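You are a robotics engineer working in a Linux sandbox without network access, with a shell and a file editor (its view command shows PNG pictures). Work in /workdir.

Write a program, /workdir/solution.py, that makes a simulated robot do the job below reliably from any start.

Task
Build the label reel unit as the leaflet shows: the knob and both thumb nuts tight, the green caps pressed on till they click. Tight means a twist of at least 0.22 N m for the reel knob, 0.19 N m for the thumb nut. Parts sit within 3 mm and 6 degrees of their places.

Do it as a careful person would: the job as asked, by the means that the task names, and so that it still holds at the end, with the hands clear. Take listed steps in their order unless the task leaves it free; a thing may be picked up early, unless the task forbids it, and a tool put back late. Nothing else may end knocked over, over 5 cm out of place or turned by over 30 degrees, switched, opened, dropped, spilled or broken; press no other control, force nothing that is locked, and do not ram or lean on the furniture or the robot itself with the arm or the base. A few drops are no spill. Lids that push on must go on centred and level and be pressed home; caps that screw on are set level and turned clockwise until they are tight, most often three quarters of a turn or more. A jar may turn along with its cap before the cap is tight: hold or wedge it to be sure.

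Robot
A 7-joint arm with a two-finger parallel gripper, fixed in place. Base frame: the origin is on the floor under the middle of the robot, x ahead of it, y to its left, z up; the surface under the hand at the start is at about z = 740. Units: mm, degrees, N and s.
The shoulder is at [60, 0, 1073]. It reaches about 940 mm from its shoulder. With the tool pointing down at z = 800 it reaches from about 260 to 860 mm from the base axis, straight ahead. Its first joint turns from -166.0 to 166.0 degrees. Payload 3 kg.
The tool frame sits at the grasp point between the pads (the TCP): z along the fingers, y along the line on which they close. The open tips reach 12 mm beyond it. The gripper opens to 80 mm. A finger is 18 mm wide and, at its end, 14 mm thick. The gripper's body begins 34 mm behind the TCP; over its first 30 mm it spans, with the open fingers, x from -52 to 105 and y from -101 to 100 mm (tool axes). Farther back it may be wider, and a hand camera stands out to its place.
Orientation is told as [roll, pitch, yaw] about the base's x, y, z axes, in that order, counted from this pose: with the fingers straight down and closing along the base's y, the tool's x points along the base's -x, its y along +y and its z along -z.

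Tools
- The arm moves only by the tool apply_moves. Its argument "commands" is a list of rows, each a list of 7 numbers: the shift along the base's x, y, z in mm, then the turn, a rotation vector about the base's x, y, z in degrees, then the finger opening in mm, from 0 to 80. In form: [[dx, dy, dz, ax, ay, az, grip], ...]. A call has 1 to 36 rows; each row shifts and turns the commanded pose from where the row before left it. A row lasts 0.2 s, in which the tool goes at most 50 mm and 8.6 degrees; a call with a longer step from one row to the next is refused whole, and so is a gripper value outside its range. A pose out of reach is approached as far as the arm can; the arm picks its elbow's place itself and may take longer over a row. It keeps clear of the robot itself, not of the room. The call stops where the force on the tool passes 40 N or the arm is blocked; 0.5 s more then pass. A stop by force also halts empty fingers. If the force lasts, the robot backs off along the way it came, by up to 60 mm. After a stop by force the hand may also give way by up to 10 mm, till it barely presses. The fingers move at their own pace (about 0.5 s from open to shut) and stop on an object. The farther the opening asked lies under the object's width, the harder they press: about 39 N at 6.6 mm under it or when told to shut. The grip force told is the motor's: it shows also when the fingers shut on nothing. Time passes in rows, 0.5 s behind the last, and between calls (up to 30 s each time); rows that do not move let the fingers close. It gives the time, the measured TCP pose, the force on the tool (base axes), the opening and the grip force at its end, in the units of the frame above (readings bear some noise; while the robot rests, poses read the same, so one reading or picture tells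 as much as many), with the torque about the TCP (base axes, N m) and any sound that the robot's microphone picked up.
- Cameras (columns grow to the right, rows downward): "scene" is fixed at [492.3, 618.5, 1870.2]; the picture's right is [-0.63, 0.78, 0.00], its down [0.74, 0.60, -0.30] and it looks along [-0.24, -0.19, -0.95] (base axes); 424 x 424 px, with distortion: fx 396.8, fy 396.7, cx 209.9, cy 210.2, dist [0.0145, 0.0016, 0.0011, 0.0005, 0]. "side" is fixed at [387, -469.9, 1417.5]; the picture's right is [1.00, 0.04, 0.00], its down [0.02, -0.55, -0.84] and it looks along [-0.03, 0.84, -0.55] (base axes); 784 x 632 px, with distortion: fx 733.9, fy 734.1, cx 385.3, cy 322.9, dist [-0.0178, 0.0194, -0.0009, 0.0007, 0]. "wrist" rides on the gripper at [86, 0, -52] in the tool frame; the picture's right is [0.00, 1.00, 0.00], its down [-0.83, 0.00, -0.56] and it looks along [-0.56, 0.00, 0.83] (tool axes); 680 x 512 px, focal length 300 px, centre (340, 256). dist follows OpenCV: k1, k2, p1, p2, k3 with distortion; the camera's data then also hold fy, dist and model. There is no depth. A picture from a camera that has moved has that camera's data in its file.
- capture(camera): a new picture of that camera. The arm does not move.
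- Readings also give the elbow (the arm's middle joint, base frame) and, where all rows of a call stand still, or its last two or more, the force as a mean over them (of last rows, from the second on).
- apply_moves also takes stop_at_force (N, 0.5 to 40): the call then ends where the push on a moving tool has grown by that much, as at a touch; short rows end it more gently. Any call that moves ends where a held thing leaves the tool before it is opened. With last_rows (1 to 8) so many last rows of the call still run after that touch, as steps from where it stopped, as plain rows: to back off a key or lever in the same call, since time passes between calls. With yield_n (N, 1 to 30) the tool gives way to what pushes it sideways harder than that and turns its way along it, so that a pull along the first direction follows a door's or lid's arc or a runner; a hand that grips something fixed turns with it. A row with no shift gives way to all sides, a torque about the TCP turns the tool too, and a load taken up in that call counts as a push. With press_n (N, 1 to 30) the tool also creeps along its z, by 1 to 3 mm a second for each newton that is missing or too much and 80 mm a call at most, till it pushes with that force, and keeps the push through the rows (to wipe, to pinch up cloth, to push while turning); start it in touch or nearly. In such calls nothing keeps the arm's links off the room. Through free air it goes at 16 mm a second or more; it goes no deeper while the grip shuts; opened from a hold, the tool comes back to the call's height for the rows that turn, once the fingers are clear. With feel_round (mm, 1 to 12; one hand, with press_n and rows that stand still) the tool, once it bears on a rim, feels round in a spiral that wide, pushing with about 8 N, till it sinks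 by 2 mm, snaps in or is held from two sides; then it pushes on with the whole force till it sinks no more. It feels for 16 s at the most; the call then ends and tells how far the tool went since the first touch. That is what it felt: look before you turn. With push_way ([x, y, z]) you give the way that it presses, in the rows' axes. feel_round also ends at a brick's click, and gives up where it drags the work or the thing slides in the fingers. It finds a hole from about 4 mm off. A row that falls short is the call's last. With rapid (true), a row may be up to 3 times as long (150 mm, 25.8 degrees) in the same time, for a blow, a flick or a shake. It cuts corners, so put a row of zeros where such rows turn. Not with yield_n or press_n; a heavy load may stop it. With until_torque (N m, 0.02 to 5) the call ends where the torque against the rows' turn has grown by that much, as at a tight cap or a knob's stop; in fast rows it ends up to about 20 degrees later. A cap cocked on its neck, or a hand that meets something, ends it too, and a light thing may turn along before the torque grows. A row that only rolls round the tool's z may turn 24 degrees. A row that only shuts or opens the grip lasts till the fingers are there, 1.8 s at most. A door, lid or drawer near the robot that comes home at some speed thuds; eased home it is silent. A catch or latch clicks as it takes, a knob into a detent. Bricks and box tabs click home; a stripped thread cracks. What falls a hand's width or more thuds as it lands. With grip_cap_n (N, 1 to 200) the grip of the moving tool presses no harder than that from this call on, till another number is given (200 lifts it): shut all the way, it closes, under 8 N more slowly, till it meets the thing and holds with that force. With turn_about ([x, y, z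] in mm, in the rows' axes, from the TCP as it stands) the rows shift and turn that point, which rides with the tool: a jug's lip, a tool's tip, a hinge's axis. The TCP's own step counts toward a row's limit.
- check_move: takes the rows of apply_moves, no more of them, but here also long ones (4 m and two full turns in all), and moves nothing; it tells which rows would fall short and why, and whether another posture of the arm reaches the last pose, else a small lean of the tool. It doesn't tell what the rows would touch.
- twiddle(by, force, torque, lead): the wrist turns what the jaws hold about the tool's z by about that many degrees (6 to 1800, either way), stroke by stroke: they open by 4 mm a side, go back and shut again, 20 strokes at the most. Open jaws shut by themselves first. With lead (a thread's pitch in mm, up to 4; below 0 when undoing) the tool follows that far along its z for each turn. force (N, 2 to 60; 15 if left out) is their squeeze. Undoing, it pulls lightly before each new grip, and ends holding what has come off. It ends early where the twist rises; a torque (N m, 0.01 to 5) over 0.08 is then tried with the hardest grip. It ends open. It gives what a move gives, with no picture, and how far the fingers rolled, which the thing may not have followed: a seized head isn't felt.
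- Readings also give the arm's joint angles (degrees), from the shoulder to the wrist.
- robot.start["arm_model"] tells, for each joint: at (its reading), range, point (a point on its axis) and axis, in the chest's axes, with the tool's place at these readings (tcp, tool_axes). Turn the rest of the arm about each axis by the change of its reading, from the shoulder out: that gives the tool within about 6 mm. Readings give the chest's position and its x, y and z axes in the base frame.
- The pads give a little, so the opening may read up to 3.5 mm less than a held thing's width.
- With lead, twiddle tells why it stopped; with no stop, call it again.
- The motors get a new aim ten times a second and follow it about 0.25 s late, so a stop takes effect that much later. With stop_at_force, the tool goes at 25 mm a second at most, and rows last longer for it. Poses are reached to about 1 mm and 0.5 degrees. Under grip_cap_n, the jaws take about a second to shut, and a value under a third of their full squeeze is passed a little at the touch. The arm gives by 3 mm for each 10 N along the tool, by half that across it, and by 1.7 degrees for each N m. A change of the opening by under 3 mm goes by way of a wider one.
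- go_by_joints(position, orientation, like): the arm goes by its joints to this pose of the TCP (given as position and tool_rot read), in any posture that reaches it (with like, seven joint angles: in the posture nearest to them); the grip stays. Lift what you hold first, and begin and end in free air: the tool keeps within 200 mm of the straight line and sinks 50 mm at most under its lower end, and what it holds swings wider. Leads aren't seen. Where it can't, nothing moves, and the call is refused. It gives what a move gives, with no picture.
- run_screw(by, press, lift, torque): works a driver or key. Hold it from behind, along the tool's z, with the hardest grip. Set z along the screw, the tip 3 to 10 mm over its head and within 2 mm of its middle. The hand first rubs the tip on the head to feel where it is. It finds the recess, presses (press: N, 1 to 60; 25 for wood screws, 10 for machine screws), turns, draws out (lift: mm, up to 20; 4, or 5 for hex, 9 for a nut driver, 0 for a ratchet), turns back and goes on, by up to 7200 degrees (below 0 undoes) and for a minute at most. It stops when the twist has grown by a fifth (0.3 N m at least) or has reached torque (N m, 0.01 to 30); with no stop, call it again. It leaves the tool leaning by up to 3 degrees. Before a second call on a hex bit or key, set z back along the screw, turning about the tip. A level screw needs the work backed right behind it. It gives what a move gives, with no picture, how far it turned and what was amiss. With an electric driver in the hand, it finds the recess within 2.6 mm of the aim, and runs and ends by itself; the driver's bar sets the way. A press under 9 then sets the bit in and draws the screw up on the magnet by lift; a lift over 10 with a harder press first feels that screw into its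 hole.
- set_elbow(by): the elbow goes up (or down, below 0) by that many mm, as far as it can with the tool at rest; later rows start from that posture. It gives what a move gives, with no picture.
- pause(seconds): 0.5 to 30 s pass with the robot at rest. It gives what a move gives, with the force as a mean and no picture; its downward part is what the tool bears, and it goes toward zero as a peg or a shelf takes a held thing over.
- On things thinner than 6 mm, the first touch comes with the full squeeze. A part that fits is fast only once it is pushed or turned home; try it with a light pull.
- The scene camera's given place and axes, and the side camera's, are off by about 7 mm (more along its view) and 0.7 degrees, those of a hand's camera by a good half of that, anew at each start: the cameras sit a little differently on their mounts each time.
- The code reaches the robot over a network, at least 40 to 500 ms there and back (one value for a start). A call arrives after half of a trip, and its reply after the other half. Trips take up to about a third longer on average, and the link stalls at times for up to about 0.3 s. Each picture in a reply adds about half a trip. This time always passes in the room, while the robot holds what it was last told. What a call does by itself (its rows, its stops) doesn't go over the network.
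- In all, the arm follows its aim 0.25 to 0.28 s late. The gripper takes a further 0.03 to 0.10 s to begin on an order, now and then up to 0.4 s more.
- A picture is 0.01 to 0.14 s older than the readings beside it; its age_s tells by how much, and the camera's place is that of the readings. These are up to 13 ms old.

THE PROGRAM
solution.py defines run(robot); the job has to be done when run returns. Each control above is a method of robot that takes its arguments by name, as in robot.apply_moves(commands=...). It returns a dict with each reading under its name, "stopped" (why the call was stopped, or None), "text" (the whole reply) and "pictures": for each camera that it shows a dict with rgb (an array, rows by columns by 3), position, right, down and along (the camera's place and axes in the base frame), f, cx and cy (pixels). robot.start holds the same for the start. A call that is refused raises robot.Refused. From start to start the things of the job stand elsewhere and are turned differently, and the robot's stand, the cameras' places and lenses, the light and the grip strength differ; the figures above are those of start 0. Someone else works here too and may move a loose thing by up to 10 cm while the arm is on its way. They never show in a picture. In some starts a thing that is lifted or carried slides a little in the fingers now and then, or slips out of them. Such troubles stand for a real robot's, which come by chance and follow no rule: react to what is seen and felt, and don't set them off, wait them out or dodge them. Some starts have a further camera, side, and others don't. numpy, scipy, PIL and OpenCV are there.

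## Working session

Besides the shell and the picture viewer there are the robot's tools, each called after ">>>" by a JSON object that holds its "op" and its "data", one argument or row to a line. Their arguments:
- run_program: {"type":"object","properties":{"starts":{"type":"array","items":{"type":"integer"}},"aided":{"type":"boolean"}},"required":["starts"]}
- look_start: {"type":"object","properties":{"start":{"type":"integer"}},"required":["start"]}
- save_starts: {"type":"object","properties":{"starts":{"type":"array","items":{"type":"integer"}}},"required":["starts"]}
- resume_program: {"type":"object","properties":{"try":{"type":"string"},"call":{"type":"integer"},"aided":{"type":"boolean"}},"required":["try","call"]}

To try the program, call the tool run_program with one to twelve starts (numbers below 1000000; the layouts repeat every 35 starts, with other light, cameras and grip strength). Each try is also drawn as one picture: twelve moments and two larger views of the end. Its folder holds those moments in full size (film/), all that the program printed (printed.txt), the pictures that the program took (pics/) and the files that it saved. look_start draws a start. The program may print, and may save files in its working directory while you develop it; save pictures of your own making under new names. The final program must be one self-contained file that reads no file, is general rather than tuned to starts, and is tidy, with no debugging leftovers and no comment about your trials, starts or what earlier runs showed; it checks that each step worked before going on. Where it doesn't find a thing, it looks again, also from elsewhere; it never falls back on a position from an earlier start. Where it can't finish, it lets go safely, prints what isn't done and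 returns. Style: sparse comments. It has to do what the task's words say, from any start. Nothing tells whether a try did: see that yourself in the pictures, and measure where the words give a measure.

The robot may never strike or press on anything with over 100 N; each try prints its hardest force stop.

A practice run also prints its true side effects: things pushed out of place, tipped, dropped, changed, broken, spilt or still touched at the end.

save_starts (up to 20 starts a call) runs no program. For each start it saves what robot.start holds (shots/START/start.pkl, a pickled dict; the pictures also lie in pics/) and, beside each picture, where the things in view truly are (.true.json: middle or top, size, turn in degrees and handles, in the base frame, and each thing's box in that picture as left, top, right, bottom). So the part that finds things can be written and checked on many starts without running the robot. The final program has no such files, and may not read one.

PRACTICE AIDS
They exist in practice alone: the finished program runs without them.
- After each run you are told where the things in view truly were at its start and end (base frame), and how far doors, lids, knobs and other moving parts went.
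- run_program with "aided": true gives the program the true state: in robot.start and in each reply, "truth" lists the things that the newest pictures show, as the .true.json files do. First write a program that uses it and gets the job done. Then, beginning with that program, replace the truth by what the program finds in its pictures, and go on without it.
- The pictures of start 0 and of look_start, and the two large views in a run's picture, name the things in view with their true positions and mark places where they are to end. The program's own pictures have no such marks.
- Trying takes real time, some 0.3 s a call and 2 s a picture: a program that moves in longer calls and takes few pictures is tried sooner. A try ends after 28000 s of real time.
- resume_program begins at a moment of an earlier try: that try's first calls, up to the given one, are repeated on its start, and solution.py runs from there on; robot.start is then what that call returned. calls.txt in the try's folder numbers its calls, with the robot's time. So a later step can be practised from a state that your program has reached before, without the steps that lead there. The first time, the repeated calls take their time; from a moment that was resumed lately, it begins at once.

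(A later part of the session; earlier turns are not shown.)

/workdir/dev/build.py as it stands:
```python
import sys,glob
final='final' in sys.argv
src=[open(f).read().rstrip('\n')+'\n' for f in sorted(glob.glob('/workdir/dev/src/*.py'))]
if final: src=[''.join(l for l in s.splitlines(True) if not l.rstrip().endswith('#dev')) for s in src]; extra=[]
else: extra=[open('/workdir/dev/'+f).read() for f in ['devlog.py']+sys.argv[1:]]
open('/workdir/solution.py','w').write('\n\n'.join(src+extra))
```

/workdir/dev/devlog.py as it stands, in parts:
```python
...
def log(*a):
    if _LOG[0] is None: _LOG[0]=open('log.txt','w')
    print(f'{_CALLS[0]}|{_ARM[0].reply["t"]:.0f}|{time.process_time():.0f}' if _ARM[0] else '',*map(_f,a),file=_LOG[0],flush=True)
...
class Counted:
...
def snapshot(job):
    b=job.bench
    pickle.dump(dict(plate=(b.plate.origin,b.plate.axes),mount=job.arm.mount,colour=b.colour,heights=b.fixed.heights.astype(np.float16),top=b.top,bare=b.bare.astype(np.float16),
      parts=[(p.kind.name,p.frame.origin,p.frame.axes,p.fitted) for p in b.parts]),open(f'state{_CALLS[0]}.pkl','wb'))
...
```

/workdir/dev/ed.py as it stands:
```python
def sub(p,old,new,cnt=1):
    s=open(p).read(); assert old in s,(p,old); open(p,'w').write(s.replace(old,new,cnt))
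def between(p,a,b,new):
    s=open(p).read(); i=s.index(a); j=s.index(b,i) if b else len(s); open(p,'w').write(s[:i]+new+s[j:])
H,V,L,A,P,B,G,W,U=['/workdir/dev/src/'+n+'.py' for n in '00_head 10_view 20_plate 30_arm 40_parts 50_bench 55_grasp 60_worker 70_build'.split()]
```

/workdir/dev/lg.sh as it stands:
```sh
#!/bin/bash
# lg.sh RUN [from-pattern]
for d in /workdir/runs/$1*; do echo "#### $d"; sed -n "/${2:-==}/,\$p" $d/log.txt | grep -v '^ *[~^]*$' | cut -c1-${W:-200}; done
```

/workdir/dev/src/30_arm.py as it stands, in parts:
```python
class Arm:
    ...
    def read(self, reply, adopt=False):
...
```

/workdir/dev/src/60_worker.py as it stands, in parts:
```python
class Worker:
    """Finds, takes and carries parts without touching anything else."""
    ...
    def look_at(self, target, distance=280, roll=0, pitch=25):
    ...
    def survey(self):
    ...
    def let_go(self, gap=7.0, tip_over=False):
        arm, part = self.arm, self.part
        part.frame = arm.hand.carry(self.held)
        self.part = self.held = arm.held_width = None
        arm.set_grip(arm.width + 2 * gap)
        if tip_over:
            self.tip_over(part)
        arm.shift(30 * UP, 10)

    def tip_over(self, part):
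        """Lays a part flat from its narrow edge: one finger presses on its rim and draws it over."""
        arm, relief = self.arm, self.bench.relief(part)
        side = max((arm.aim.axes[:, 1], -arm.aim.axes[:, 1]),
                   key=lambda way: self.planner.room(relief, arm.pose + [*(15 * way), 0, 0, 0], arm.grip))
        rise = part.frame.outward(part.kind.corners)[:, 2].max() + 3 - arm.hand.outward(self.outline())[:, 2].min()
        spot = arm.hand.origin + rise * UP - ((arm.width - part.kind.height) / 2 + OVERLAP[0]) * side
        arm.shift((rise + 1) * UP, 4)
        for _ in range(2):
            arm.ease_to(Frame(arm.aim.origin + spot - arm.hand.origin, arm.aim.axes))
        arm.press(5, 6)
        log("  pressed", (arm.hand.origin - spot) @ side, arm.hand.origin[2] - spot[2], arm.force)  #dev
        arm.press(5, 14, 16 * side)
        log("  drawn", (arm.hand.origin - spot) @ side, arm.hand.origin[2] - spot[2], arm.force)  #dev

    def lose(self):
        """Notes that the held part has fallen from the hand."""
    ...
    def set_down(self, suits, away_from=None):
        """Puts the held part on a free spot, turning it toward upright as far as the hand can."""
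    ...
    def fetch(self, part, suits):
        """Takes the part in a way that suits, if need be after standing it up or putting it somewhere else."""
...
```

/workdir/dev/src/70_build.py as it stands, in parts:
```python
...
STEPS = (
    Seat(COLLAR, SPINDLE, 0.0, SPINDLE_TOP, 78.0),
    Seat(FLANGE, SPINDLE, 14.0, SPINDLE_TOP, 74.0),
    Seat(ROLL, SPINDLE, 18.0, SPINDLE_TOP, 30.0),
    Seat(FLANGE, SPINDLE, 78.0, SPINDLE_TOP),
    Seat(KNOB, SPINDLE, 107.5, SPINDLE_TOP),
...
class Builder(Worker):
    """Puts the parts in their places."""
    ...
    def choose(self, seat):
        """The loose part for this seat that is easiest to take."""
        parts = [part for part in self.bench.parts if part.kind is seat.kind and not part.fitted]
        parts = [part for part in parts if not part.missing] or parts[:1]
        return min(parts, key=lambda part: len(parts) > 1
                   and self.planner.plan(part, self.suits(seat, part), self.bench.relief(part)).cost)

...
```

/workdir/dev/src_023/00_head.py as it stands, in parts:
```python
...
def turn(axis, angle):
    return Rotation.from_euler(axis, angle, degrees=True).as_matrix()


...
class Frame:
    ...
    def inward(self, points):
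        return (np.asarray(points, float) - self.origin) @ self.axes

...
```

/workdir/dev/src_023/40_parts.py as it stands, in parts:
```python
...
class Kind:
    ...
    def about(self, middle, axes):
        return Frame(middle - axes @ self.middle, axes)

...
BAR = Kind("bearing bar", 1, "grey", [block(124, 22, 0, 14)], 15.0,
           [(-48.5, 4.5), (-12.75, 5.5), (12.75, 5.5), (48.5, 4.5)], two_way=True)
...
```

>>> {"op": "run_program", "data": {
  "starts": [8,15,18,22,23,12,21],
  "aided": true
}}

```text
start 8: the program ran to its end; ended at 232 s after 81 calls; force stops 1, the hardest at 40 N; side effects: lu bridge is still touched; picture: runs/026_start8/film.png
truly, at the start (base frame, mm): spacer collar middle [427.0, 669.0, 747.0], turned 52.0 degrees; reel flange middle [415.0, 345.0, 751.0], turned 32.0 degrees; reel flange middle [303.0, 533.0, 751.0], turned -31.0 degrees; small label roll middle [267.0, 657.0, 770.0], turned -59.0 degrees; label sensor middle [429.0, 589.0, 763.0], turned -69.0 degrees; drive roller middle [509.0, 154.0, 772.0], turned -125.0 degrees; pressure roller middle [773.0, 326.0, 772.0], turned -166.0 degrees; guide roller middle [634.0, 488.0, 772.0], turned 151.0 degrees; guide roller middle [663.0, 434.0, 772.0], turned 167.0 degrees; bearing bar middle [485.0, 249.0, 747.0], turned 72.0 degrees; reel knob middle [373.0, 698.0, 750.0], turned -114.0 degrees; thumb nut middle [634.0, 43.0, 748.0], turned -66.0 degrees; thumb nut middle [850.0, 248.0, 748.0], turned 136.0 degrees; shaft cap middle [566.0, 134.0, 748.0], turned 161.0 degrees; shaft cap middle [551.0, 227.0, 748.0], turned -75.0 degrees
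truly, at the end (base frame, mm): spacer collar middle [427.0, 669.0, 747.0], turned 52.0 degrees; reel flange middle [415.0, 345.0, 751.0], turned 32.0 degrees; reel flange middle [303.0, 533.0, 751.0], turned -31.0 degrees; small label roll middle [267.0, 657.0, 770.0], turned -59.0 degrees; label sensor middle [429.0, 589.0, 763.0], turned -69.0 degrees; drive roller middle [509.0, 154.0, 772.0], turned -125.0 degrees; pressure roller middle [773.0, 326.0, 772.0], turned -166.0 degrees; guide roller middle [634.0, 488.0, 772.0], turned 151.0 degrees; guide roller middle [663.0, 434.0, 772.0], turned 167.0 degrees; bearing bar middle [445.0, 232.0, 855.0], turned 157.0 degrees; reel knob middle [373.0, 698.0, 750.0], turned -114.0 degrees; thumb nut middle [634.0, 43.0, 748.0], turned -66.0 degrees; thumb nut middle [850.0, 248.0, 748.0], turned 136.0 degrees; shaft cap middle [566.0, 134.0, 748.0], turned 161.0 degrees; shaft cap middle [551.0, 227.0, 748.0], turned -75.0 degrees; small parts tray middle [648.0, 150.0, 744.0], turned -45.0 degrees

start 15: the program ran to its end; ended at 384 s after 145 calls; force stops 0; side effects: none; picture: runs/026_start15/film.png
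truly, at the start (base frame, mm): spacer collar middle [678.0, 259.0, 747.0], turned -24.0 degrees; reel flange middle [493.0, 74.0, 751.0], turned -177.0 degrees; reel flange middle [476.0, 215.0, 751.0], turned 5.0 degrees; small label roll middle [478.0, 321.0, 770.0], turned -1.0 degrees; label sensor middle [723.0, -56.0, 763.0], turned 103.0 degrees; drive roller middle [730.0, -273.0, 772.0], turned -113.0 degrees; pressure roller middle [526.0, -85.0, 772.0], turned -106.0 degrees; guide roller middle [400.0, -107.0, 772.0], turned -22.0 degrees; guide roller middle [519.0, -128.0, 772.0], turned 98.0 degrees; bearing bar middle [453.0, -25.0, 747.0], turned -18.0 degrees; reel knob middle [762.0, 204.0, 750.0], turned -64.0 degrees; thumb nut middle [443.0, -97.0, 748.0], turned -84.0 degrees; thumb nut middle [437.0, -295.0, 748.0], turned -8.0 degrees; shaft cap middle [581.0, -405.0, 748.0], turned -143.0 degrees; shaft cap middle [425.0, -400.0, 748.0], turned -101.0 degrees; small parts tray middle [514.0, -352.0, 744.0], turned -90.0 degrees
truly, at the end (base frame, mm): spacer collar middle [678.0, 259.0, 747.0], turned -24.0 degrees; reel flange middle [493.0, 74.0, 751.0], turned -177.0 degrees; reel flange middle [476.0, 215.0, 751.0], turned 5.0 degrees; small label roll middle [478.0, 321.0, 770.0], turned -1.0 degrees; label sensor middle [723.0, -56.0, 763.0], turned 103.0 degrees; drive roller middle [730.0, -273.0, 772.0], turned -113.0 degrees; pressure roller middle [526.0, -85.0, 772.0], turned -106.0 degrees; guide roller middle [400.0, -107.0, 772.0], turned -22.0 degrees; guide roller middle [519.0, -128.0, 772.0], turned 98.0 degrees; bearing bar middle [528.0, -220.0, 751.0], turned -31.0 degrees; reel knob middle [762.0, 204.0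, 750.0], turned -64.0 degrees; thumb nut middle [443.0, -97.0, 748.0], turned -84.0 degrees; thumb nut middle [437.0, -295.0, 748.0], turned -8.0 degrees; shaft cap middle [581.0, -405.0, 748.0], turned -143.0 degrees; shaft cap middle [425.0, -400.0, 748.0], turned -101.0 degrees; small parts tray middle [514.0, -352.0, 744.0], turned -90.0 degrees

start 18: the program ran to its end; ended at 393 s after 121 calls; force stops 0; side effects: lu bridge on the floor; picture: runs/026_start18/film.png
truly, at the start (base frame, mm): spacer collar middle [254.0, 813.0, 747.0], turned -80.0 degrees; reel flange middle [234.0, 459.0, 751.0], turned 118.0 degrees; reel flange middle [115.0, 582.0, 751.0], turned -140.0 degrees; small label roll middle [257.0, 591.0, 770.0], turned 39.0 degrees; label sensor middle [477.0, 646.0, 763.0], turned -91.0 degrees; drive roller middle [695.0, 128.0, 772.0], turned 23.0 degrees; pressure roller middle [753.0, 160.0, 772.0], turned -49.0 degrees; guide roller middle [575.0, 285.0, 772.0], turned 67.0 degrees; guide roller middle [472.0, 155.0, 772.0], turned -175.0 degrees; bearing bar middle [333.0, 356.0, 747.0], turned 4.0 degrees; reel knob middle [162.0, 681.0, 750.0], turned -176.0 degrees; thumb nut middle [660.0, 91.0, 748.0], turned 69.0 degrees; thumb nut middle [646.0, 439.0, 748.0], turned -3.0 degrees; shaft cap middle [536.0, 158.0, 748.0], turned 57.0 degrees; shaft cap middle [552.0, 334.0, 748.0], turned 53.0 degrees
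truly, at the end (base frame, mm): spacer collar middle [254.0, 813.0, 747.0], turned -80.0 degrees; reel flange middle [234.0, 459.0, 751.0], turned 118.0 degrees; reel flange middle [115.0, 582.0, 751.0], turned -140.0 degrees; small label roll middle [257.0, 591.0, 770.0], turned 39.0 degrees; label sensor middle [477.0, 646.0, 763.0], turned -91.0 degrees; drive roller middle [695.0, 128.0, 772.0], turned 23.0 degrees; pressure roller middle [753.0, 160.0, 772.0], turned -49.0 degrees; guide roller middle [575.0, 285.0, 772.0], turned 67.0 degrees; guide roller middle [472.0, 155.0, 772.0], turned -175.0 degrees; bearing bar middle [121.0, 111.0, 40.0], turned -29.0 degrees; reel knob middle [162.0, 681.0, 750.0], turned -176.0 degrees; thumb nut middle [660.0, 91.0, 748.0], turned 69.0 degrees; thumb nut middle [646.0, 439.0, 748.0], turned -3.0 degrees; shaft cap middle [536.0, 158.0, 748.0], turned 57.0 degrees; shaft cap middle [552.0, 334.0, 748.0], turned 53.0 degrees; leaflet middle [675.0, 671.0, 873.0], turned -45.0 degrees

start 22: the program ran to its end; ended at 402 s after 134 calls; force stops 0; side effects: lu bridge on the floor; picture: runs/026_start22/film.png
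truly, at the start (base frame, mm): spacer collar middle [413.0, 466.0, 747.0], turned -80.0 degrees; reel flange middle [305.0, 328.0, 751.0], turned -21.0 degrees; reel flange middle [206.0, 439.0, 751.0], turned -34.0 degrees; small label roll middle [454.0, 722.0, 770.0], turned 121.0 degrees; label sensor middle [325.0, 581.0, 763.0], turned 91.0 degrees; drive roller middle [881.0, 110.0, 772.0], turned 141.0 degrees; pressure roller middle [781.0, 246.0, 772.0], turned -126.0 degrees; guide roller middle [698.0, 126.0, 772.0], turned -86.0 degrees; guide roller middle [881.0, 29.0, 772.0], turned -166.0 degrees; bearing bar middle [418.0, 220.0, 747.0], turned -22.0 degrees; reel knob middle [284.0, 521.0, 750.0], turned -84.0 degrees; thumb nut middle [464.0, 134.0, 748.0], turned 47.0 degrees; thumb nut middle [339.0, 202.0, 748.0], turned -45.0 degrees; shaft cap middle [577.0, 117.0, 753.0], turned -179.0 degrees; shaft cap middle [508.0, 111.0, 748.0], turned 108.0 degrees
truly, at the end (base frame, mm): spacer collar middle [413.0, 466.0, 747.0], turned -80.0 degrees; reel flange middle [305.0, 328.0, 751.0], turned -21.0 degrees; reel flange middle [206.0, 439.0, 751.0], turned -34.0 degrees; small label roll middle [454.0, 722.0, 770.0], turned 121.0 degrees; label sensor middle [325.0, 581.0, 763.0], turned 91.0 degrees; drive roller middle [881.0, 110.0, 772.0], turned 141.0 degrees; pressure roller middle [781.0, 246.0, 772.0], turned -126.0 degrees; guide roller middle [698.0, 126.0, 772.0], turned -86.0 degrees; guide roller middle [881.0, 29.0, 772.0], turned -166.0 degrees; bearing bar middle [317.0, -470.0, 7.0], turned 4.0 degrees; reel knob middle [284.0, 521.0, 750.0], turned -84.0 degrees; thumb nut middle [464.0, 134.0, 748.0], turned 47.0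 degrees; thumb nut middle [339.0, 202.0, 748.0], turned -45.0 degrees; shaft cap middle [577.0, 117.0, 753.0], turned -179.0 degrees; shaft cap middle [508.0, 111.0, 748.0], turned 108.0 degrees; leaflet middle [698.0, 521.0, 873.0], turned -40.0 degrees

start 23: the program ran to its end; ended at 346 s after 115 calls; force stops 0; side effects: none; picture: runs/026_start23/film.png
truly, at the start (base frame, mm): spacer collar middle [761.0, 40.0, 747.0], turned -91.0 degrees; reel flange middle [512.0, 106.0, 751.0], turned 133.0 degrees; reel flange middle [548.0, 309.0, 751.0], turned 140.0 degrees; small label roll middle [791.0, 328.0, 770.0], turned 71.0 degrees; label sensor middle [722.0, 289.0, 763.0], turned 104.0 degrees; drive roller middle [446.0, -301.0, 772.0], turned -79.0 degrees; pressure roller middle [765.0, -90.0, 772.0], turned -43.0 degrees; guide roller middle [601.0, -316.0, 777.0], turned 48.0 degrees; guide roller middle [462.0, -350.0, 772.0], turned -75.0 degrees; bearing bar middle [491.0, -48.0, 747.0], turned 6.0 degrees; reel knob middle [782.0, 215.0, 750.0], turned 114.0 degrees; thumb nut middle [873.0, -239.0, 748.0], turned 133.0 degrees; thumb nut middle [457.0, -99.0, 748.0], turned -34.0 degrees; shaft cap middle [800.0, -410.0, 748.0], turned 80.0 degrees; shaft cap middle [578.0, -139.0, 753.0], turned 73.0 degrees
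truly, at the end (base frame, mm): spacer collar middle [761.0, 40.0, 747.0], turned -91.0 degrees; reel flange middle [512.0, 106.0, 751.0], turned 133.0 degrees; reel flange middle [548.0, 309.0, 751.0], turned 140.0 degrees; small label roll middle [791.0, 328.0, 770.0], turned 71.0 degrees; label sensor middle [722.0, 289.0, 763.0], turned 104.0 degrees; drive roller middle [446.0, -301.0, 772.0], turned -79.0 degrees; pressure roller middle [765.0, -90.0, 772.0], turned -43.0 degrees; guide roller middle [601.0, -316.0, 777.0], turned 48.0 degrees; guide roller middle [462.0, -350.0, 772.0], turned -75.0 degrees; bearing bar middle [202.0, -76.0, 53.0], turned -13.0 degrees; reel knob middle [782.0, 215.0, 750.0], turned 114.0 degrees; thumb nut middle [873.0, -239.0, 748.0], turned 133.0 degrees; thumb nut middle [457.0, -99.0, 748.0], turned -34.0 degrees; shaft cap middle [800.0, -410.0, 748.0], turned 80.0 degrees; shaft cap middle [578.0, -139.0, 753.0], turned 73.0 degrees; leaflet middle [949.0, 29.0, 873.0], turned -91.0 degrees

start 12: the program ran to its end; ended at 507 s after 170 calls; force stops 0; side effects: none; picture: runs/026_start12/film.png
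truly, at the start (base frame, mm): spacer collar middle [496.0, -10.0, 747.0], turned -152.0 degrees; reel flange middle [562.0, 228.0, 751.0], turned 96.0 degrees; reel flange middle [414.0, 303.0, 751.0], turned 162.0 degrees; small label roll middle [487.0, -78.0, 770.0], turned -95.0 degrees; label sensor middle [513.0, 346.0, 763.0], turned 107.0 degrees; drive roller middle [723.0, -391.0, 772.0], turned 121.0 degrees; pressure roller middle [717.0, -227.0, 772.0], turned -20.0 degrees; guide roller middle [581.0, -465.0, 772.0], turned 31.0 degrees; guide roller middle [580.0, -210.0, 772.0], turned -42.0 degrees; bearing bar middle [437.0, 87.0, 747.0], turned -74.0 degrees; reel knob middle [794.0, 237.0, 750.0], turned 99.0 degrees; thumb nut middle [499.0, -392.0, 753.0], turned -41.0 degrees; thumb nut middle [382.0, -132.0, 748.0], turned 179.0 degrees; shaft cap middle [404.0, -27.0, 748.0], turned -54.0 degrees; shaft cap middle [424.0, -232.0, 748.0], turned 71.0 degrees; small parts tray middle [514.0, -302.0, 744.0], turned -90.0 degrees
truly, at the end (base frame, mm): spacer collar middle [520.0, -54.0, 747.0], turned 152.0 degrees; reel flange middle [562.0, 228.0, 751.0], turned 96.0 degrees; reel flange middle [414.0, 303.0, 751.0], turned 162.0 degrees; small label roll middle [487.0, -78.0, 770.0], turned -95.0 degrees; label sensor middle [513.0, 346.0, 763.0], turned 107.0 degrees; drive roller middle [723.0, -391.0, 772.0], turned 121.0 degrees; pressure roller middle [717.0, -227.0, 772.0], turned -20.0 degrees; guide roller middle [581.0, -465.0, 772.0], turned 31.0 degrees; guide roller middle [580.0, -210.0, 772.0], turned -42.0 degrees; bearing bar middle [163.0, 143.0, 57.0], turned 95.0 degrees; reel knob middle [794.0, 237.0, 750.0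], turned 99.0 degrees; thumb nut middle [499.0, -392.0, 753.0], turned -41.0 degrees; thumb nut middle [382.0, -132.0, 748.0], turned 179.0 degrees; shaft cap middle [404.0, -27.0, 748.0], turned -54.0 degrees; shaft cap middle [424.0, -232.0, 748.0], turned 71.0 degrees; leaflet middle [890.0, -49.0, 873.0], turned -90.0 degrees

start 21: the program ran to its end; ended at 333 s after 112 calls; force stops 0; side effects: lu bridge on the floor; picture: runs/026_start21/film.png
truly, at the start (base frame, mm): spacer collar middle [531.0, 549.0, 747.0], turned 150.0 degrees; reel flange middle [253.0, 600.0, 751.0], turned -53.0 degrees; reel flange middle [154.0, 510.0, 751.0], turned 33.0 degrees; small label roll middle [369.0, 770.0, 770.0], turned 73.0 degrees; label sensor middle [273.0, 479.0, 763.0], turned 34.0 degrees; drive roller middle [652.0, 403.0, 772.0], turned 109.0 degrees; pressure roller middle [596.0, 109.0, 772.0], turned 120.0 degrees; guide roller middle [598.0, 347.0, 772.0], turned -161.0 degrees; guide roller middle [590.0, 245.0, 777.0], turned 103.0 degrees; bearing bar middle [275.0, 341.0, 747.0], turned -27.0 degrees; reel knob middle [231.0, 718.0, 750.0], turned 34.0 degrees; thumb nut middle [397.0, 246.0, 748.0], turned -163.0 degrees; thumb nut middle [491.0, 137.0, 748.0], turned -81.0 degrees; shaft cap middle [719.0, 378.0, 748.0], turned 136.0 degrees; shaft cap middle [653.0, 475.0, 748.0], turned -155.0 degrees
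truly, at the end (base frame, mm): spacer collar middle [531.0, 549.0, 747.0], turned 150.0 degrees; reel flange middle [253.0, 600.0, 751.0], turned -53.0 degrees; reel flange middle [154.0, 510.0, 751.0], turned 33.0 degrees; small label roll middle [369.0, 770.0, 770.0], turned 73.0 degrees; label sensor middle [273.0, 479.0, 763.0], turned 34.0 degrees; drive roller middle [652.0, 403.0, 772.0], turned 109.0 degrees; pressure roller middle [596.0, 109.0, 772.0], turned 120.0 degrees; guide roller middle [598.0, 347.0, 772.0], turned -161.0 degrees; guide roller middle [590.0, 245.0, 777.0], turned 103.0 degrees; bearing bar middle [137.0, 286.0, 7.0], turned -105.0 degrees; reel knob middle [231.0, 718.0, 750.0], turned 34.0 degrees; thumb nut middle [397.0, 246.0, 748.0], turned -163.0 degrees; thumb nut middle [491.0, 137.0, 748.0], turned -81.0 degrees; shaft cap middle [719.0, 378.0, 748.0], turned 136.0 degrees; shaft cap middle [653.0, 475.0, 748.0], turned -155.0 degrees; leaflet middle [687.0, 643.0, 873.0], turned -44.0 degrees
```

```bash
cd /workdir; W=130 dev/lg.sh 026 | grep "###\|==\|BAR\|pressed\|drawn\|Trouble\|SLIP\|Error"
```

```text
#### /workdir/runs/026_start12
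37|70|40 == edge
79|220|64   BAR [([-83.0, -110.0, -13.0], 0)]
79|220|64 == edge
142|393|103   BAR [([-172.0, -451.0, -703.0], 90)]
142|393|103 == tip 5.50
    OVERLAP[0]=rng.choice([2.5,3.5,4.5,5.5]); log('== tip',OVERLAP[0]); w.fetch(part,any_hold); w.set_down(is_level)
    raise Trouble(f"the hand cannot get at the {part.kind.name}")
<run_path>.Trouble: the hand cannot get at the bearing bar
#### /workdir/runs/026_start15
38|73|79 == edge
59|149|83   BAR [([111.0, -123.0, -9.0], 176)]
59|149|83 == edge
104|280|124   BAR [([110.0, -193.0, -13.0], 180)]
104|280|124 == edge
133|358|133   BAR [([140.0, -86.0, -9.0], 28)]
133|358|133 == edge
    log('== edge'); on_edge(w,part,78)
    raise Trouble(f"the hand cannot get at the {part.kind.name}")
<run_path>.Trouble: the hand cannot get at the bearing bar
#### /workdir/runs/026_start18
37|61|133 == edge
58|132|136   BAR [([30.0, -500.0, -720.0], 90)]
58|132|136 == tip 5.50
    OVERLAP[0]=rng.choice([2.5,3.5,4.5,5.5]); log('== tip',OVERLAP[0]); w.fetch(part,any_hold); w.set_down(is_level)
    raise Trouble(f"the hand cannot get at the {part.kind.name}")
<run_path>.Trouble: the hand cannot get at the bearing bar
#### /workdir/runs/026_start21
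37|71|96 == edge
58|147|98   BAR [([-57.0, -213.0, -13.0], 0)]
58|147|98 == edge
85|218|111   BAR [([-136.0, -365.0, -753.0], 0)]
85|218|111 == edge
    log('== edge'); on_edge(w,part,78)
    raise Trouble(f"the hand cannot get at the {part.kind.name}")
<run_path>.Trouble: the hand cannot get at the bearing bar
#### /workdir/runs/026_start22
38|77|45 == edge
59|157|48   BAR [([244.0, -241.0, -13.0], 180)]
59|157|48 == edge
107|310|94   BAR [([429.0, -721.0, -753.0], 180)]
107|310|94 == edge
    log('== edge'); on_edge(w,part,78)
    raise Trouble(f"the hand cannot get at the {part.kind.name}")
<run_path>.Trouble: the hand cannot get at the bearing bar
#### /workdir/runs/026_start23
37|65|41 == edge
60|145|44   BAR [([16.0, -162.0, -11.0], 178)]
60|145|44 == edge
88|234|75   BAR [([97.0, -461.0, -707.0], 0)]
88|234|75 == edge
    log('== edge'); on_edge(w,part,78)
    raise Trouble(f"the hand cannot get at the {part.kind.name}")
<run_path>.Trouble: the hand cannot get at the bearing bar
#### /workdir/runs/026_start8
38|76|42 == edge
60|159|45   BAR [([62.0, -156.0, -13.0], 0)]
60|159|45 == edge
    log('== edge'); on_edge(w,part,78)
    raise Trouble(f"the arm was stopped on its way ({stop})")
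<run_path>.Trouble: the arm was stopped on its way (stopped in row 12: the force on the tool passed its limit at 40 N (the reading
```

```bash
cd /workdir/dev && python3 - <<'E'
exec(open('ed.py').read())
sub(W,'self.tip_over(part)','self.tip_over(part, gap)')
sub(W,'def tip_over(self, part):','def tip_over(self, part, gap):')
sub(W,'((arm.width - part.kind.height) / 2 + OVERLAP[0])','(gap + OVERLAP[0])')
E
cat > x9.py <<'E'
OVERLAP=[3.5]
def bar_truth(w,part):
    w.look_at(part.middle); t=[t for t in w.arm.truth if t['name'].endswith('bar')]
    log('  BAR',repr([(np.round(w.bench.plate.inward(x['centre'])).tolist(),x.get('tilt')) for x in t])); return t[0] if t else None
def run(robot):
    w=Builder(Counted(robot)); rng=np.random.default_rng(int(np.asarray(robot.start['pictures']['wrist']['rgb']).sum()))
    w.let_go=lambda gap=7.0,tip_over=False: Worker.let_go(w,gap,w.part.kind is BAR)
    try:
        w.survey(); snapshot(w); part=w.choose(STEPS[12]); edge=False
        while w.arm.reply['t']<380:
          try:
            OVERLAP[0]=rng.choice([2.5,3.5,4.5] if edge else [1.0,1.7,2.4]); log('== tip' if edge else '== edge',OVERLAP[0]); w.fetch(part,any_hold); w.set_down(is_level)
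            t=bar_truth(w,part); edge=abs(t.get('tilt',0)-90)<20; part.doubtful=edge
            if not edge: part.frame=BAR.about(np.array(t['centre']),turn('z',t['yaw']))
          except Slipped: w.lose()
    except Exception: log(traceback.format_exc())
E
python3 build.py x9.py
```

```text
(no output)
```

>>> {"op": "run_program", "data": {
  "starts": [8,18,22,23,21],
  "aided": true
}}

```text
start 8: the program ran to its end; ended at 382 s after 145 calls; force stops 0; side effects: none; picture: runs/027_start8/film.png
truly, at the start (base frame, mm): spacer collar middle [427.0, 669.0, 747.0], turned 52.0 degrees; reel flange middle [415.0, 345.0, 751.0], turned 32.0 degrees; reel flange middle [303.0, 533.0, 751.0], turned -31.0 degrees; small label roll middle [267.0, 657.0, 770.0], turned -59.0 degrees; label sensor middle [429.0, 589.0, 763.0], turned -69.0 degrees; drive roller middle [509.0, 154.0, 772.0], turned -125.0 degrees; pressure roller middle [773.0, 326.0, 772.0], turned -166.0 degrees; guide roller middle [634.0, 488.0, 772.0], turned 151.0 degrees; guide roller middle [663.0, 434.0, 772.0], turned 167.0 degrees; bearing bar middle [485.0, 249.0, 747.0], turned 72.0 degrees; reel knob middle [373.0, 698.0, 750.0], turned -114.0 degrees; thumb nut middle [634.0, 43.0, 748.0], turned -66.0 degrees; thumb nut middle [850.0, 248.0, 748.0], turned 136.0 degrees; shaft cap middle [566.0, 134.0, 748.0], turned 161.0 degrees; shaft cap middle [551.0, 227.0, 748.0], turned -75.0 degrees
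truly, at the end (base frame, mm): spacer collar middle [427.0, 669.0, 747.0], turned 52.0 degrees; reel flange middle [415.0, 345.0, 751.0], turned 32.0 degrees; reel flange middle [303.0, 533.0, 751.0], turned -31.0 degrees; small label roll middle [267.0, 657.0, 770.0], turned -59.0 degrees; label sensor middle [429.0, 589.0, 763.0], turned -69.0 degrees; drive roller middle [509.0, 154.0, 772.0], turned -125.0 degrees; pressure roller middle [773.0, 326.0, 772.0], turned -166.0 degrees; guide roller middle [634.0, 488.0, 772.0], turned 151.0 degrees; guide roller middle [663.0, 434.0, 772.0], turned 167.0 degrees; bearing bar middle [449.0, 238.0, 747.0], turned 159.0 degrees; reel knob middle [373.0, 698.0, 750.0], turned -114.0 degrees; thumb nut middle [634.0, 43.0, 748.0], turned -66.0 degrees; thumb nut middle [850.0, 248.0, 748.0], turned 136.0 degrees; shaft cap middle [566.0, 134.0, 748.0], turned 161.0 degrees; shaft cap middle [551.0, 227.0, 748.0], turned -75.0 degrees; small parts tray middle [648.0, 150.0, 744.0], turned -45.0 degrees

start 18: the program ran to its end; ended at 425 s after 205 calls; force stops 0; side effects: none; picture: runs/027_start18/film.png
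truly, at the start (base frame, mm): spacer collar middle [254.0, 813.0, 747.0], turned -80.0 degrees; reel flange middle [234.0, 459.0, 751.0], turned 118.0 degrees; reel flange middle [115.0, 582.0, 751.0], turned -140.0 degrees; small label roll middle [257.0, 591.0, 770.0], turned 39.0 degrees; label sensor middle [477.0, 646.0, 763.0], turned -91.0 degrees; drive roller middle [695.0, 128.0, 772.0], turned 23.0 degrees; pressure roller middle [753.0, 160.0, 772.0], turned -49.0 degrees; guide roller middle [575.0, 285.0, 772.0], turned 67.0 degrees; guide roller middle [472.0, 155.0, 772.0], turned -175.0 degrees; bearing bar middle [333.0, 356.0, 747.0], turned 4.0 degrees; reel knob middle [162.0, 681.0, 750.0], turned -176.0 degrees; thumb nut middle [660.0, 91.0, 748.0], turned 69.0 degrees; thumb nut middle [646.0, 439.0, 748.0], turned -3.0 degrees; shaft cap middle [536.0, 158.0, 748.0], turned 57.0 degrees; shaft cap middle [552.0, 334.0, 748.0], turned 53.0 degrees
truly, at the end (base frame, mm): spacer collar middle [254.0, 813.0, 747.0], turned -80.0 degrees; reel flange middle [234.0, 459.0, 751.0], turned 118.0 degrees; reel flange middle [115.0, 582.0, 751.0], turned -140.0 degrees; small label roll middle [257.0, 591.0, 770.0], turned 39.0 degrees; label sensor middle [477.0, 646.0, 763.0], turned -91.0 degrees; drive roller middle [695.0, 128.0, 772.0], turned 23.0 degrees; pressure roller middle [753.0, 160.0, 772.0], turned -49.0 degrees; guide roller middle [575.0, 285.0, 772.0], turned 67.0 degrees; guide roller middle [472.0, 155.0, 772.0], turned -175.0 degrees; bearing bar middle [358.0, 358.0, 747.0], turned -48.0 degrees; reel knob middle [162.0, 681.0, 750.0], turned -176.0 degrees; thumb nut middle [660.0, 91.0, 748.0], turned 69.0 degrees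; thumb nut middle [646.0, 439.0, 748.0], turned -3.0 degrees; shaft cap middle [536.0, 158.0, 748.0], turned 57.0 degrees; shaft cap middle [552.0, 334.0, 748.0], turned 53.0 degrees; small parts tray middle [564.0, 230.0, 744.0], turned -45.0 degrees

start 22: the program ran to its end; ended at 391 s after 168 calls; force stops 0; side effects: none; picture: runs/027_start22/film.png
truly, at the start (base frame, mm): spacer collar middle [413.0, 466.0, 747.0], turned -80.0 degrees; reel flange middle [305.0, 328.0, 751.0], turned -21.0 degrees; reel flange middle [206.0, 439.0, 751.0], turned -34.0 degrees; small label roll middle [454.0, 722.0, 770.0], turned 121.0 degrees; label sensor middle [325.0, 581.0, 763.0], turned 91.0 degrees; drive roller middle [881.0, 110.0, 772.0], turned 141.0 degrees; pressure roller middle [781.0, 246.0, 772.0], turned -126.0 degrees; guide roller middle [698.0, 126.0, 772.0], turned -86.0 degrees; guide roller middle [881.0, 29.0, 772.0], turned -166.0 degrees; bearing bar middle [418.0, 220.0, 747.0], turned -22.0 degrees; reel knob middle [284.0, 521.0, 750.0], turned -84.0 degrees; thumb nut middle [464.0, 134.0, 748.0], turned 47.0 degrees; thumb nut middle [339.0, 202.0, 748.0], turned -45.0 degrees; shaft cap middle [577.0, 117.0, 753.0], turned -179.0 degrees; shaft cap middle [508.0, 111.0, 748.0], turned 108.0 degrees
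truly, at the end (base frame, mm): spacer collar middle [413.0, 466.0, 747.0], turned -80.0 degrees; reel flange middle [305.0, 328.0, 751.0], turned -21.0 degrees; reel flange middle [206.0, 439.0, 751.0], turned -34.0 degrees; small label roll middle [454.0, 722.0, 770.0], turned 121.0 degrees; label sensor middle [325.0, 581.0, 763.0], turned 91.0 degrees; drive roller middle [881.0, 110.0, 772.0], turned 141.0 degrees; pressure roller middle [781.0, 246.0, 772.0], turned -126.0 degrees; guide roller middle [698.0, 126.0, 772.0], turned -86.0 degrees; guide roller middle [881.0, 29.0, 772.0], turned -166.0 degrees; bearing bar middle [557.0, 24.0, 747.0], turned -51.0 degrees; reel knob middle [284.0, 521.0, 750.0], turned -84.0 degrees; thumb nut middle [464.0, 134.0, 748.0], turned 47.0 degrees; thumb nut middle [339.0, 202.0, 748.0], turned -45.0 degrees; shaft cap middle [577.0, 117.0, 753.0], turned -179.0 degrees; shaft cap middle [508.0, 111.0, 748.0], turned 108.0 degrees; small parts tray middle [648.0, 79.0, 744.0], turned -45.0 degrees

start 23: the program ran to its end; ended at 398 s after 193 calls; force stops 0; side effects: none; picture: runs/027_start23/film.png
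truly, at the start (base frame, mm): spacer collar middle [761.0, 40.0, 747.0], turned -91.0 degrees; reel flange middle [512.0, 106.0, 751.0], turned 133.0 degrees; reel flange middle [548.0, 309.0, 751.0], turned 140.0 degrees; small label roll middle [791.0, 328.0, 770.0], turned 71.0 degrees; label sensor middle [722.0, 289.0, 763.0], turned 104.0 degrees; drive roller middle [446.0, -301.0, 772.0], turned -79.0 degrees; pressure roller middle [765.0, -90.0, 772.0], turned -43.0 degrees; guide roller middle [601.0, -316.0, 777.0], turned 48.0 degrees; guide roller middle [462.0, -350.0, 772.0], turned -75.0 degrees; bearing bar middle [491.0, -48.0, 747.0], turned 6.0 degrees; reel knob middle [782.0, 215.0, 750.0], turned 114.0 degrees; thumb nut middle [873.0, -239.0, 748.0], turned 133.0 degrees; thumb nut middle [457.0, -99.0, 748.0], turned -34.0 degrees; shaft cap middle [800.0, -410.0, 748.0], turned 80.0 degrees; shaft cap middle [578.0, -139.0, 753.0], turned 73.0 degrees
truly, at the end (base frame, mm): spacer collar middle [761.0, 40.0, 747.0], turned -91.0 degrees; reel flange middle [512.0, 106.0, 751.0], turned 133.0 degrees; reel flange middle [548.0, 309.0, 751.0], turned 140.0 degrees; small label roll middle [791.0, 328.0, 770.0], turned 71.0 degrees; label sensor middle [722.0, 289.0, 763.0], turned 104.0 degrees; drive roller middle [446.0, -301.0, 772.0], turned -79.0 degrees; pressure roller middle [765.0, -90.0, 772.0], turned -43.0 degrees; guide roller middle [601.0, -316.0, 777.0], turned 48.0 degrees; guide roller middle [462.0, -350.0, 772.0], turned -75.0 degrees; bearing bar middle [459.0, 5.0, 747.0], turned 103.0 degrees; reel knob middle [782.0, 215.0, 750.0], turned 114.0 degrees; thumb nut middle [873.0, -239.0, 748.0], turned 133.0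 degrees; thumb nut middle [457.0, -99.0, 748.0], turned -34.0 degrees; shaft cap middle [800.0, -410.0, 748.0], turned 80.0 degrees; shaft cap middle [578.0, -139.0, 753.0], turned 73.0 degrees; small parts tray middle [590.0, -226.0, 744.0], turned -98.0 degrees

start 21: the program ran to its end; ended at 427 s after 193 calls; force stops 0; side effects: none; picture: runs/027_start21/film.png
truly, at the start (base frame, mm): spacer collar middle [531.0, 549.0, 747.0], turned 150.0 degrees; reel flange middle [253.0, 600.0, 751.0], turned -53.0 degrees; reel flange middle [154.0, 510.0, 751.0], turned 33.0 degrees; small label roll middle [369.0, 770.0, 770.0], turned 73.0 degrees; label sensor middle [273.0, 479.0, 763.0], turned 34.0 degrees; drive roller middle [652.0, 403.0, 772.0], turned 109.0 degrees; pressure roller middle [596.0, 109.0, 772.0], turned 120.0 degrees; guide roller middle [598.0, 347.0, 772.0], turned -161.0 degrees; guide roller middle [590.0, 245.0, 777.0], turned 103.0 degrees; bearing bar middle [275.0, 341.0, 747.0], turned -27.0 degrees; reel knob middle [231.0, 718.0, 750.0], turned 34.0 degrees; thumb nut middle [397.0, 246.0, 748.0], turned -163.0 degrees; thumb nut middle [491.0, 137.0, 748.0], turned -81.0 degrees; shaft cap middle [719.0, 378.0, 748.0], turned 136.0 degrees; shaft cap middle [653.0, 475.0, 748.0], turned -155.0 degrees
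truly, at the end (base frame, mm): spacer collar middle [531.0, 549.0, 747.0], turned 150.0 degrees; reel flange middle [253.0, 600.0, 751.0], turned -53.0 degrees; reel flange middle [154.0, 510.0, 751.0], turned 33.0 degrees; small label roll middle [369.0, 770.0, 770.0], turned 73.0 degrees; label sensor middle [273.0, 479.0, 763.0], turned 34.0 degrees; drive roller middle [652.0, 403.0, 772.0], turned 109.0 degrees; pressure roller middle [596.0, 109.0, 772.0], turned 120.0 degrees; guide roller middle [598.0, 347.0, 772.0], turned -161.0 degrees; guide roller middle [590.0, 245.0, 777.0], turned 103.0 degrees; bearing bar middle [310.0, 347.0, 747.0], turned -29.0 degrees; reel knob middle [231.0, 718.0, 750.0], turned 34.0 degrees; thumb nut middle [397.0, 246.0, 748.0], turned -163.0 degrees; thumb nut middle [491.0, 137.0, 748.0], turned -81.0 degrees; shaft cap middle [719.0, 378.0, 748.0], turned 136.0 degrees; shaft cap middle [653.0, 475.0, 748.0], turned -155.0 degrees; small parts tray middle [636.0, 173.0, 744.0], turned -48.0 degrees
```

```bash
cd /workdir; W=130 dev/lg.sh 027 | grep "###\|==\|BAR\|pressed\|drawn\|Trouble\|SLIP\|Error\|set down"
```

```text
#### /workdir/runs/027_start18
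37|63|128 == edge 2.40
48|111|131   set down [-4.9 -180.0 -4.9] pitch 0.00 roll -94.26 lean 0.10
58|132|132   pressed -0.47 -2.90 [-0.8 -0.6 3.6]
59|135|132   drawn 15.96 -7.30 [0.6 1.0 -0.6]
63|143|132   BAR [([-6.0, -175.0, -13.0], 0)]
63|143|132 == edge 1.70
74|161|134   set down [-4.9 -180.0 -4.2] pitch 0.00 roll 84.72 lean 0.00
84|180|135   pressed -0.30 -2.40 [-0.6 -0.8 3.9]
85|183|136   drawn 16.74 -14.70 [-0.3 0.4 -0.4]
89|191|136   BAR [([-3.0, -182.0, -13.0], 0)]
89|191|136 == edge 2.40
100|209|138   set down [-5.4 -180.0 -4.6] pitch 0.00 roll 84.45 lean 0.10
110|228|139   pressed 0.66 -2.62 [-0.8 -0.5 4.1]
111|231|139   drawn 16.48 -13.32 [0.3 0.0 0.7]
115|238|139   BAR [([-3.0, -182.0, -13.0], 0)]
115|238|139 == edge 1.00
126|256|142   set down [-5.7 -180.0 -5.4] pitch 0.00 roll 83.93 lean 0.10
136|276|143   pressed -0.25 -2.86 [-0.5 -0.6 4.0]
137|279|143   drawn 15.78 -14.96 [0.1 0.4 0.0]
141|287|143   BAR [([-6.0, -182.0, -13.0], 0)]
141|287|143 == edge 2.40
152|305|145   set down [-5.0 -180.0 -5.4] pitch 0.00 roll 83.17 lean 0.10
162|324|146   pressed 0.14 -3.08 [-0.6 -0.6 3.9]
163|327|146   drawn 15.83 -13.08 [-0.1 0.1 0.7]
167|335|147   BAR [([-2.0, -184.0, -13.0], 0)]
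167|335|147 == edge 1.70
190|394|162   set down [19.8 -155.0 -3.6] pitch 30.00 roll 81.94 lean 0.10
200|415|163   pressed -0.07 -2.96 [0.2 -0.7 3.4]
201|418|163   drawn 16.27 -13.76 [-1.1 0.4 0.3]
205|425|164   BAR [([21.0, -158.0, -13.0], 0)]
#### /workdir/runs/027_start21
37|73|116 == edge 1.70
48|126|118   set down [-55.6 -205.2 -4.6] pitch 0.00 roll -84.38 lean 0.00
58|148|119   pressed -0.48 -2.75 [-0.7 -0.7 4.0]
59|151|119   drawn 15.40 -13.15 [0.1 0.4 0.8]
63|159|120   BAR [([-58.0, -203.0, -13.0], 0)]
63|159|120 == edge 2.40
74|180|122   set down [-54.0 -204.7 -5.1] pitch 0.00 roll -84.61 lean 0.20
84|201|123   pressed 0.24 -2.96 [-0.4 -0.4 2.9]
85|204|123   drawn 16.00 -13.16 [0.0 -0.6 0.2]
89|212|123   BAR [([-54.0, -206.0, -13.0], 0)]
89|212|123 == edge 1.70
100|233|125   set down [-55.7 -205.2 -3.7] pitch 0.00 roll -85.13 lean 0.30
110|255|126   pressed 1.08 -2.45 [0.1 -0.7 3.5]
111|258|126   drawn 17.39 -15.65 [-0.3 0.1 -0.9]
115|266|127   BAR [([-56.0, -202.0, -13.0], 0)]
115|266|127 == edge 1.00
126|287|129   set down [-56.1 -205.3 -4.8] pitch 0.00 roll -85.45 lean 0.00
136|308|130   pressed 0.82 -3.29 [-0.5 -0.3 3.3]
137|312|130   drawn 16.41 -16.59 [-0.4 -0.2 -0.2]
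141|320|130   BAR [([-56.0, -203.0, -13.0], 0)]
141|320|130 == edge 2.40
152|340|132   set down [-56.1 -205.3 -5.0] pitch 0.00 roll -85.48 lean 0.10
162|361|133   pressed 0.65 -2.52 [-0.4 -0.9 3.5]
163|365|133   drawn 16.55 -14.72 [-0.1 0.5 0.0]
167|373|134   BAR [([-56.0, -200.0, -13.0], 0)]
167|373|134 == edge 1.70
178|393|136   set down [-55.1 -205.0 -5.8] pitch 0.00 roll -84.69 lean 0.30
188|415|137   pressed 0.18 -3.09 [-0.5 -0.8 4.1]
189|418|137   drawn 16.37 -12.19 [-0.3 -0.1 -0.2]
193|426|137   BAR [([-56.0, -200.0, -13.0], 0)]
#### /workdir/runs/027_start22
38|80|122 == edge 2.40
49|132|125   set down [245.2 -205.0 -5.0] pitch 0.00 roll -54.01 lean 0.00
59|158|126   pressed -0.06 -3.25 [-0.6 0.1 3.4]
60|162|126   drawn 15.35 -13.65 [0.1 0.4 -0.3]
64|169|126   BAR [([246.0, -204.0, -13.0], 0)]
64|169|126 == edge 1.00
75|191|128   set down [245.2 -205.0 -5.5] pitch 0.00 roll -54.25 lean 0.20
85|213|129   pressed -0.12 -2.91 [-0.8 0.4 3.9]
86|217|129   drawn 15.72 -14.91 [-0.4 0.2 0.3]
90|225|129   BAR [([244.0, -203.0, -13.0], 0)]
90|225|129 == edge 1.70
101|246|131   set down [245.2 -205.0 -6.1] pitch 0.00 roll -54.30 lean 0.00
111|269|132   pressed -0.09 -3.20 [-1.0 0.7 4.0]
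112|272|132   drawn 15.78 -14.20 [-0.3 0.2 -0.2]
116|280|132   BAR [([246.0, -204.0, -13.0], 0)]
116|280|132 == edge 1.70
127|301|134   set down [245.6 -205.1 -4.7] pitch 0.00 roll -54.25 lean 0.10
137|324|135   pressed -0.31 -3.24 [-0.6 -0.0 3.3]
138|328|135   drawn 15.99 -14.74 [-0.2 1.1 -0.3]
142|335|136   BAR [([246.0, -203.0, -13.0], 0)]
142|335|136 == edge 2.40
153|356|138   set down [245.9 -205.1 -4.1] pitch 0.00 roll -54.40 lean 0.20
163|379|139   pressed -0.13 -3.18 [-1.2 0.1 3.9]
164|383|139   drawn 16.15 -13.78 [0.0 -0.4 -0.1]
168|390|139   BAR [([247.0, -203.0, -13.0], 0)]
#### /workdir/runs/027_start23
37|66|57 == edge 1.00
48|114|60   set down [21.7 -204.6 -6.3] pitch 0.00 roll 101.85 lean 0.10
58|138|61   pressed -0.48 -2.96 [-0.7 0.1 3.8]
59|141|61   drawn 15.44 -15.26 [1.0 0.4 -0.6]
63|149|62   BAR [([22.0, -207.0, -13.0], 0)]
63|149|62 == edge 1.70
74|168|64   set down [21.4 -204.7 -2.7] pitch 0.00 roll -77.78 lean 0.10
84|188|65   pressed 0.58 -3.37 [-0.4 0.1 3.4]
85|192|65   drawn 16.38 -13.37 [0.1 -0.2 -0.1]
89|199|65   BAR [([17.0, -204.0, -13.0], 0)]
89|199|65 == edge 2.40
100|218|67   set down [19.8 -205.1 -4.6] pitch 0.00 roll -78.07 lean 0.30
110|238|68   pressed 0.22 -3.03 [-0.7 -0.2 3.7]
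111|242|68   drawn 15.25 -12.73 [0.1 0.7 0.1]
115|249|69   BAR [([16.0, -206.0, -13.0], 0)]
115|249|69 == edge 1.70
126|268|71   set down [20.6 -204.9 -4.8] pitch -2.00 roll -78.97 lean 2.00
136|288|71   pressed 0.81 -7.25 [-0.1 -0.8 2.1]
137|291|71   drawn 16.23 -19.95 [0.1 0.0 -0.4]
141|298|72   BAR [([20.0, -204.0, -13.0], 0)]
141|298|72 == edge 1.00
152|317|74   set down [21.5 -204.7 -5.6] pitch 0.00 roll -77.84 lean 0.20
162|337|75   pressed 0.56 -2.93 [-0.9 0.2 3.8]
163|341|75   drawn 16.40 -3.13 [-0.3 0.6 3.5]
167|348|75   BAR [([17.0, -190.0, -13.0], 0)]
167|348|75 == edge 1.00
178|367|77   set down [21.8 -204.6 -3.4] pitch 0.00 roll -76.33 lean 0.10
188|387|78   pressed 1.01 -2.87 [-0.4 0.0 3.8]
189|391|78   drawn 16.22 -13.67 [-0.3 -0.4 -0.1]
193|398|79   BAR [([16.0, -205.0, -13.0], 0)]
#### /workdir/runs/027_start8
38|79|60 == edge 2.40
49|131|63   set down [69.9 -180.0 -4.2] pitch 0.00 roll 131.38 lean 0.10
50|133|63   SLIPPED [86.0 -145.2 20.6] from [86.8 -145.7 -13.0]
52|137|63 == edge 1.00
78|230|101   set down [69.6 -180.2 -5.7] pitch 0.00 roll 127.87 lean 0.10
88|256|102   pressed -0.27 -2.91 [-0.9 -0.2 3.8]
89|260|102   drawn 15.82 -2.81 [0.3 -0.8 3.1]
93|269|103   BAR [([63.0, -161.0, -13.0], 180)]
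93|269|103 == edge 1.70
104|290|105   set down [69.4 -180.3 -4.3] pitch -4.00 roll -53.59 lean 1.00
114|314|106   pressed 0.32 -4.00 [-0.5 -0.5 3.5]
115|318|106   drawn 16.59 -17.30 [-1.0 -0.4 0.4]
119|326|107   BAR [([63.0, -180.0, -13.0], 180)]
119|326|107 == edge 1.70
130|347|109   set down [70.5 -179.8 -4.9] pitch 0.00 roll -52.44 lean 0.10
140|370|110   pressed 0.50 -3.29 [-1.2 0.0 3.6]
141|374|110   drawn 16.33 -14.39 [-0.7 0.6 -0.4]
145|381|110   BAR [([69.0, -178.0, -13.0], 180)]
```

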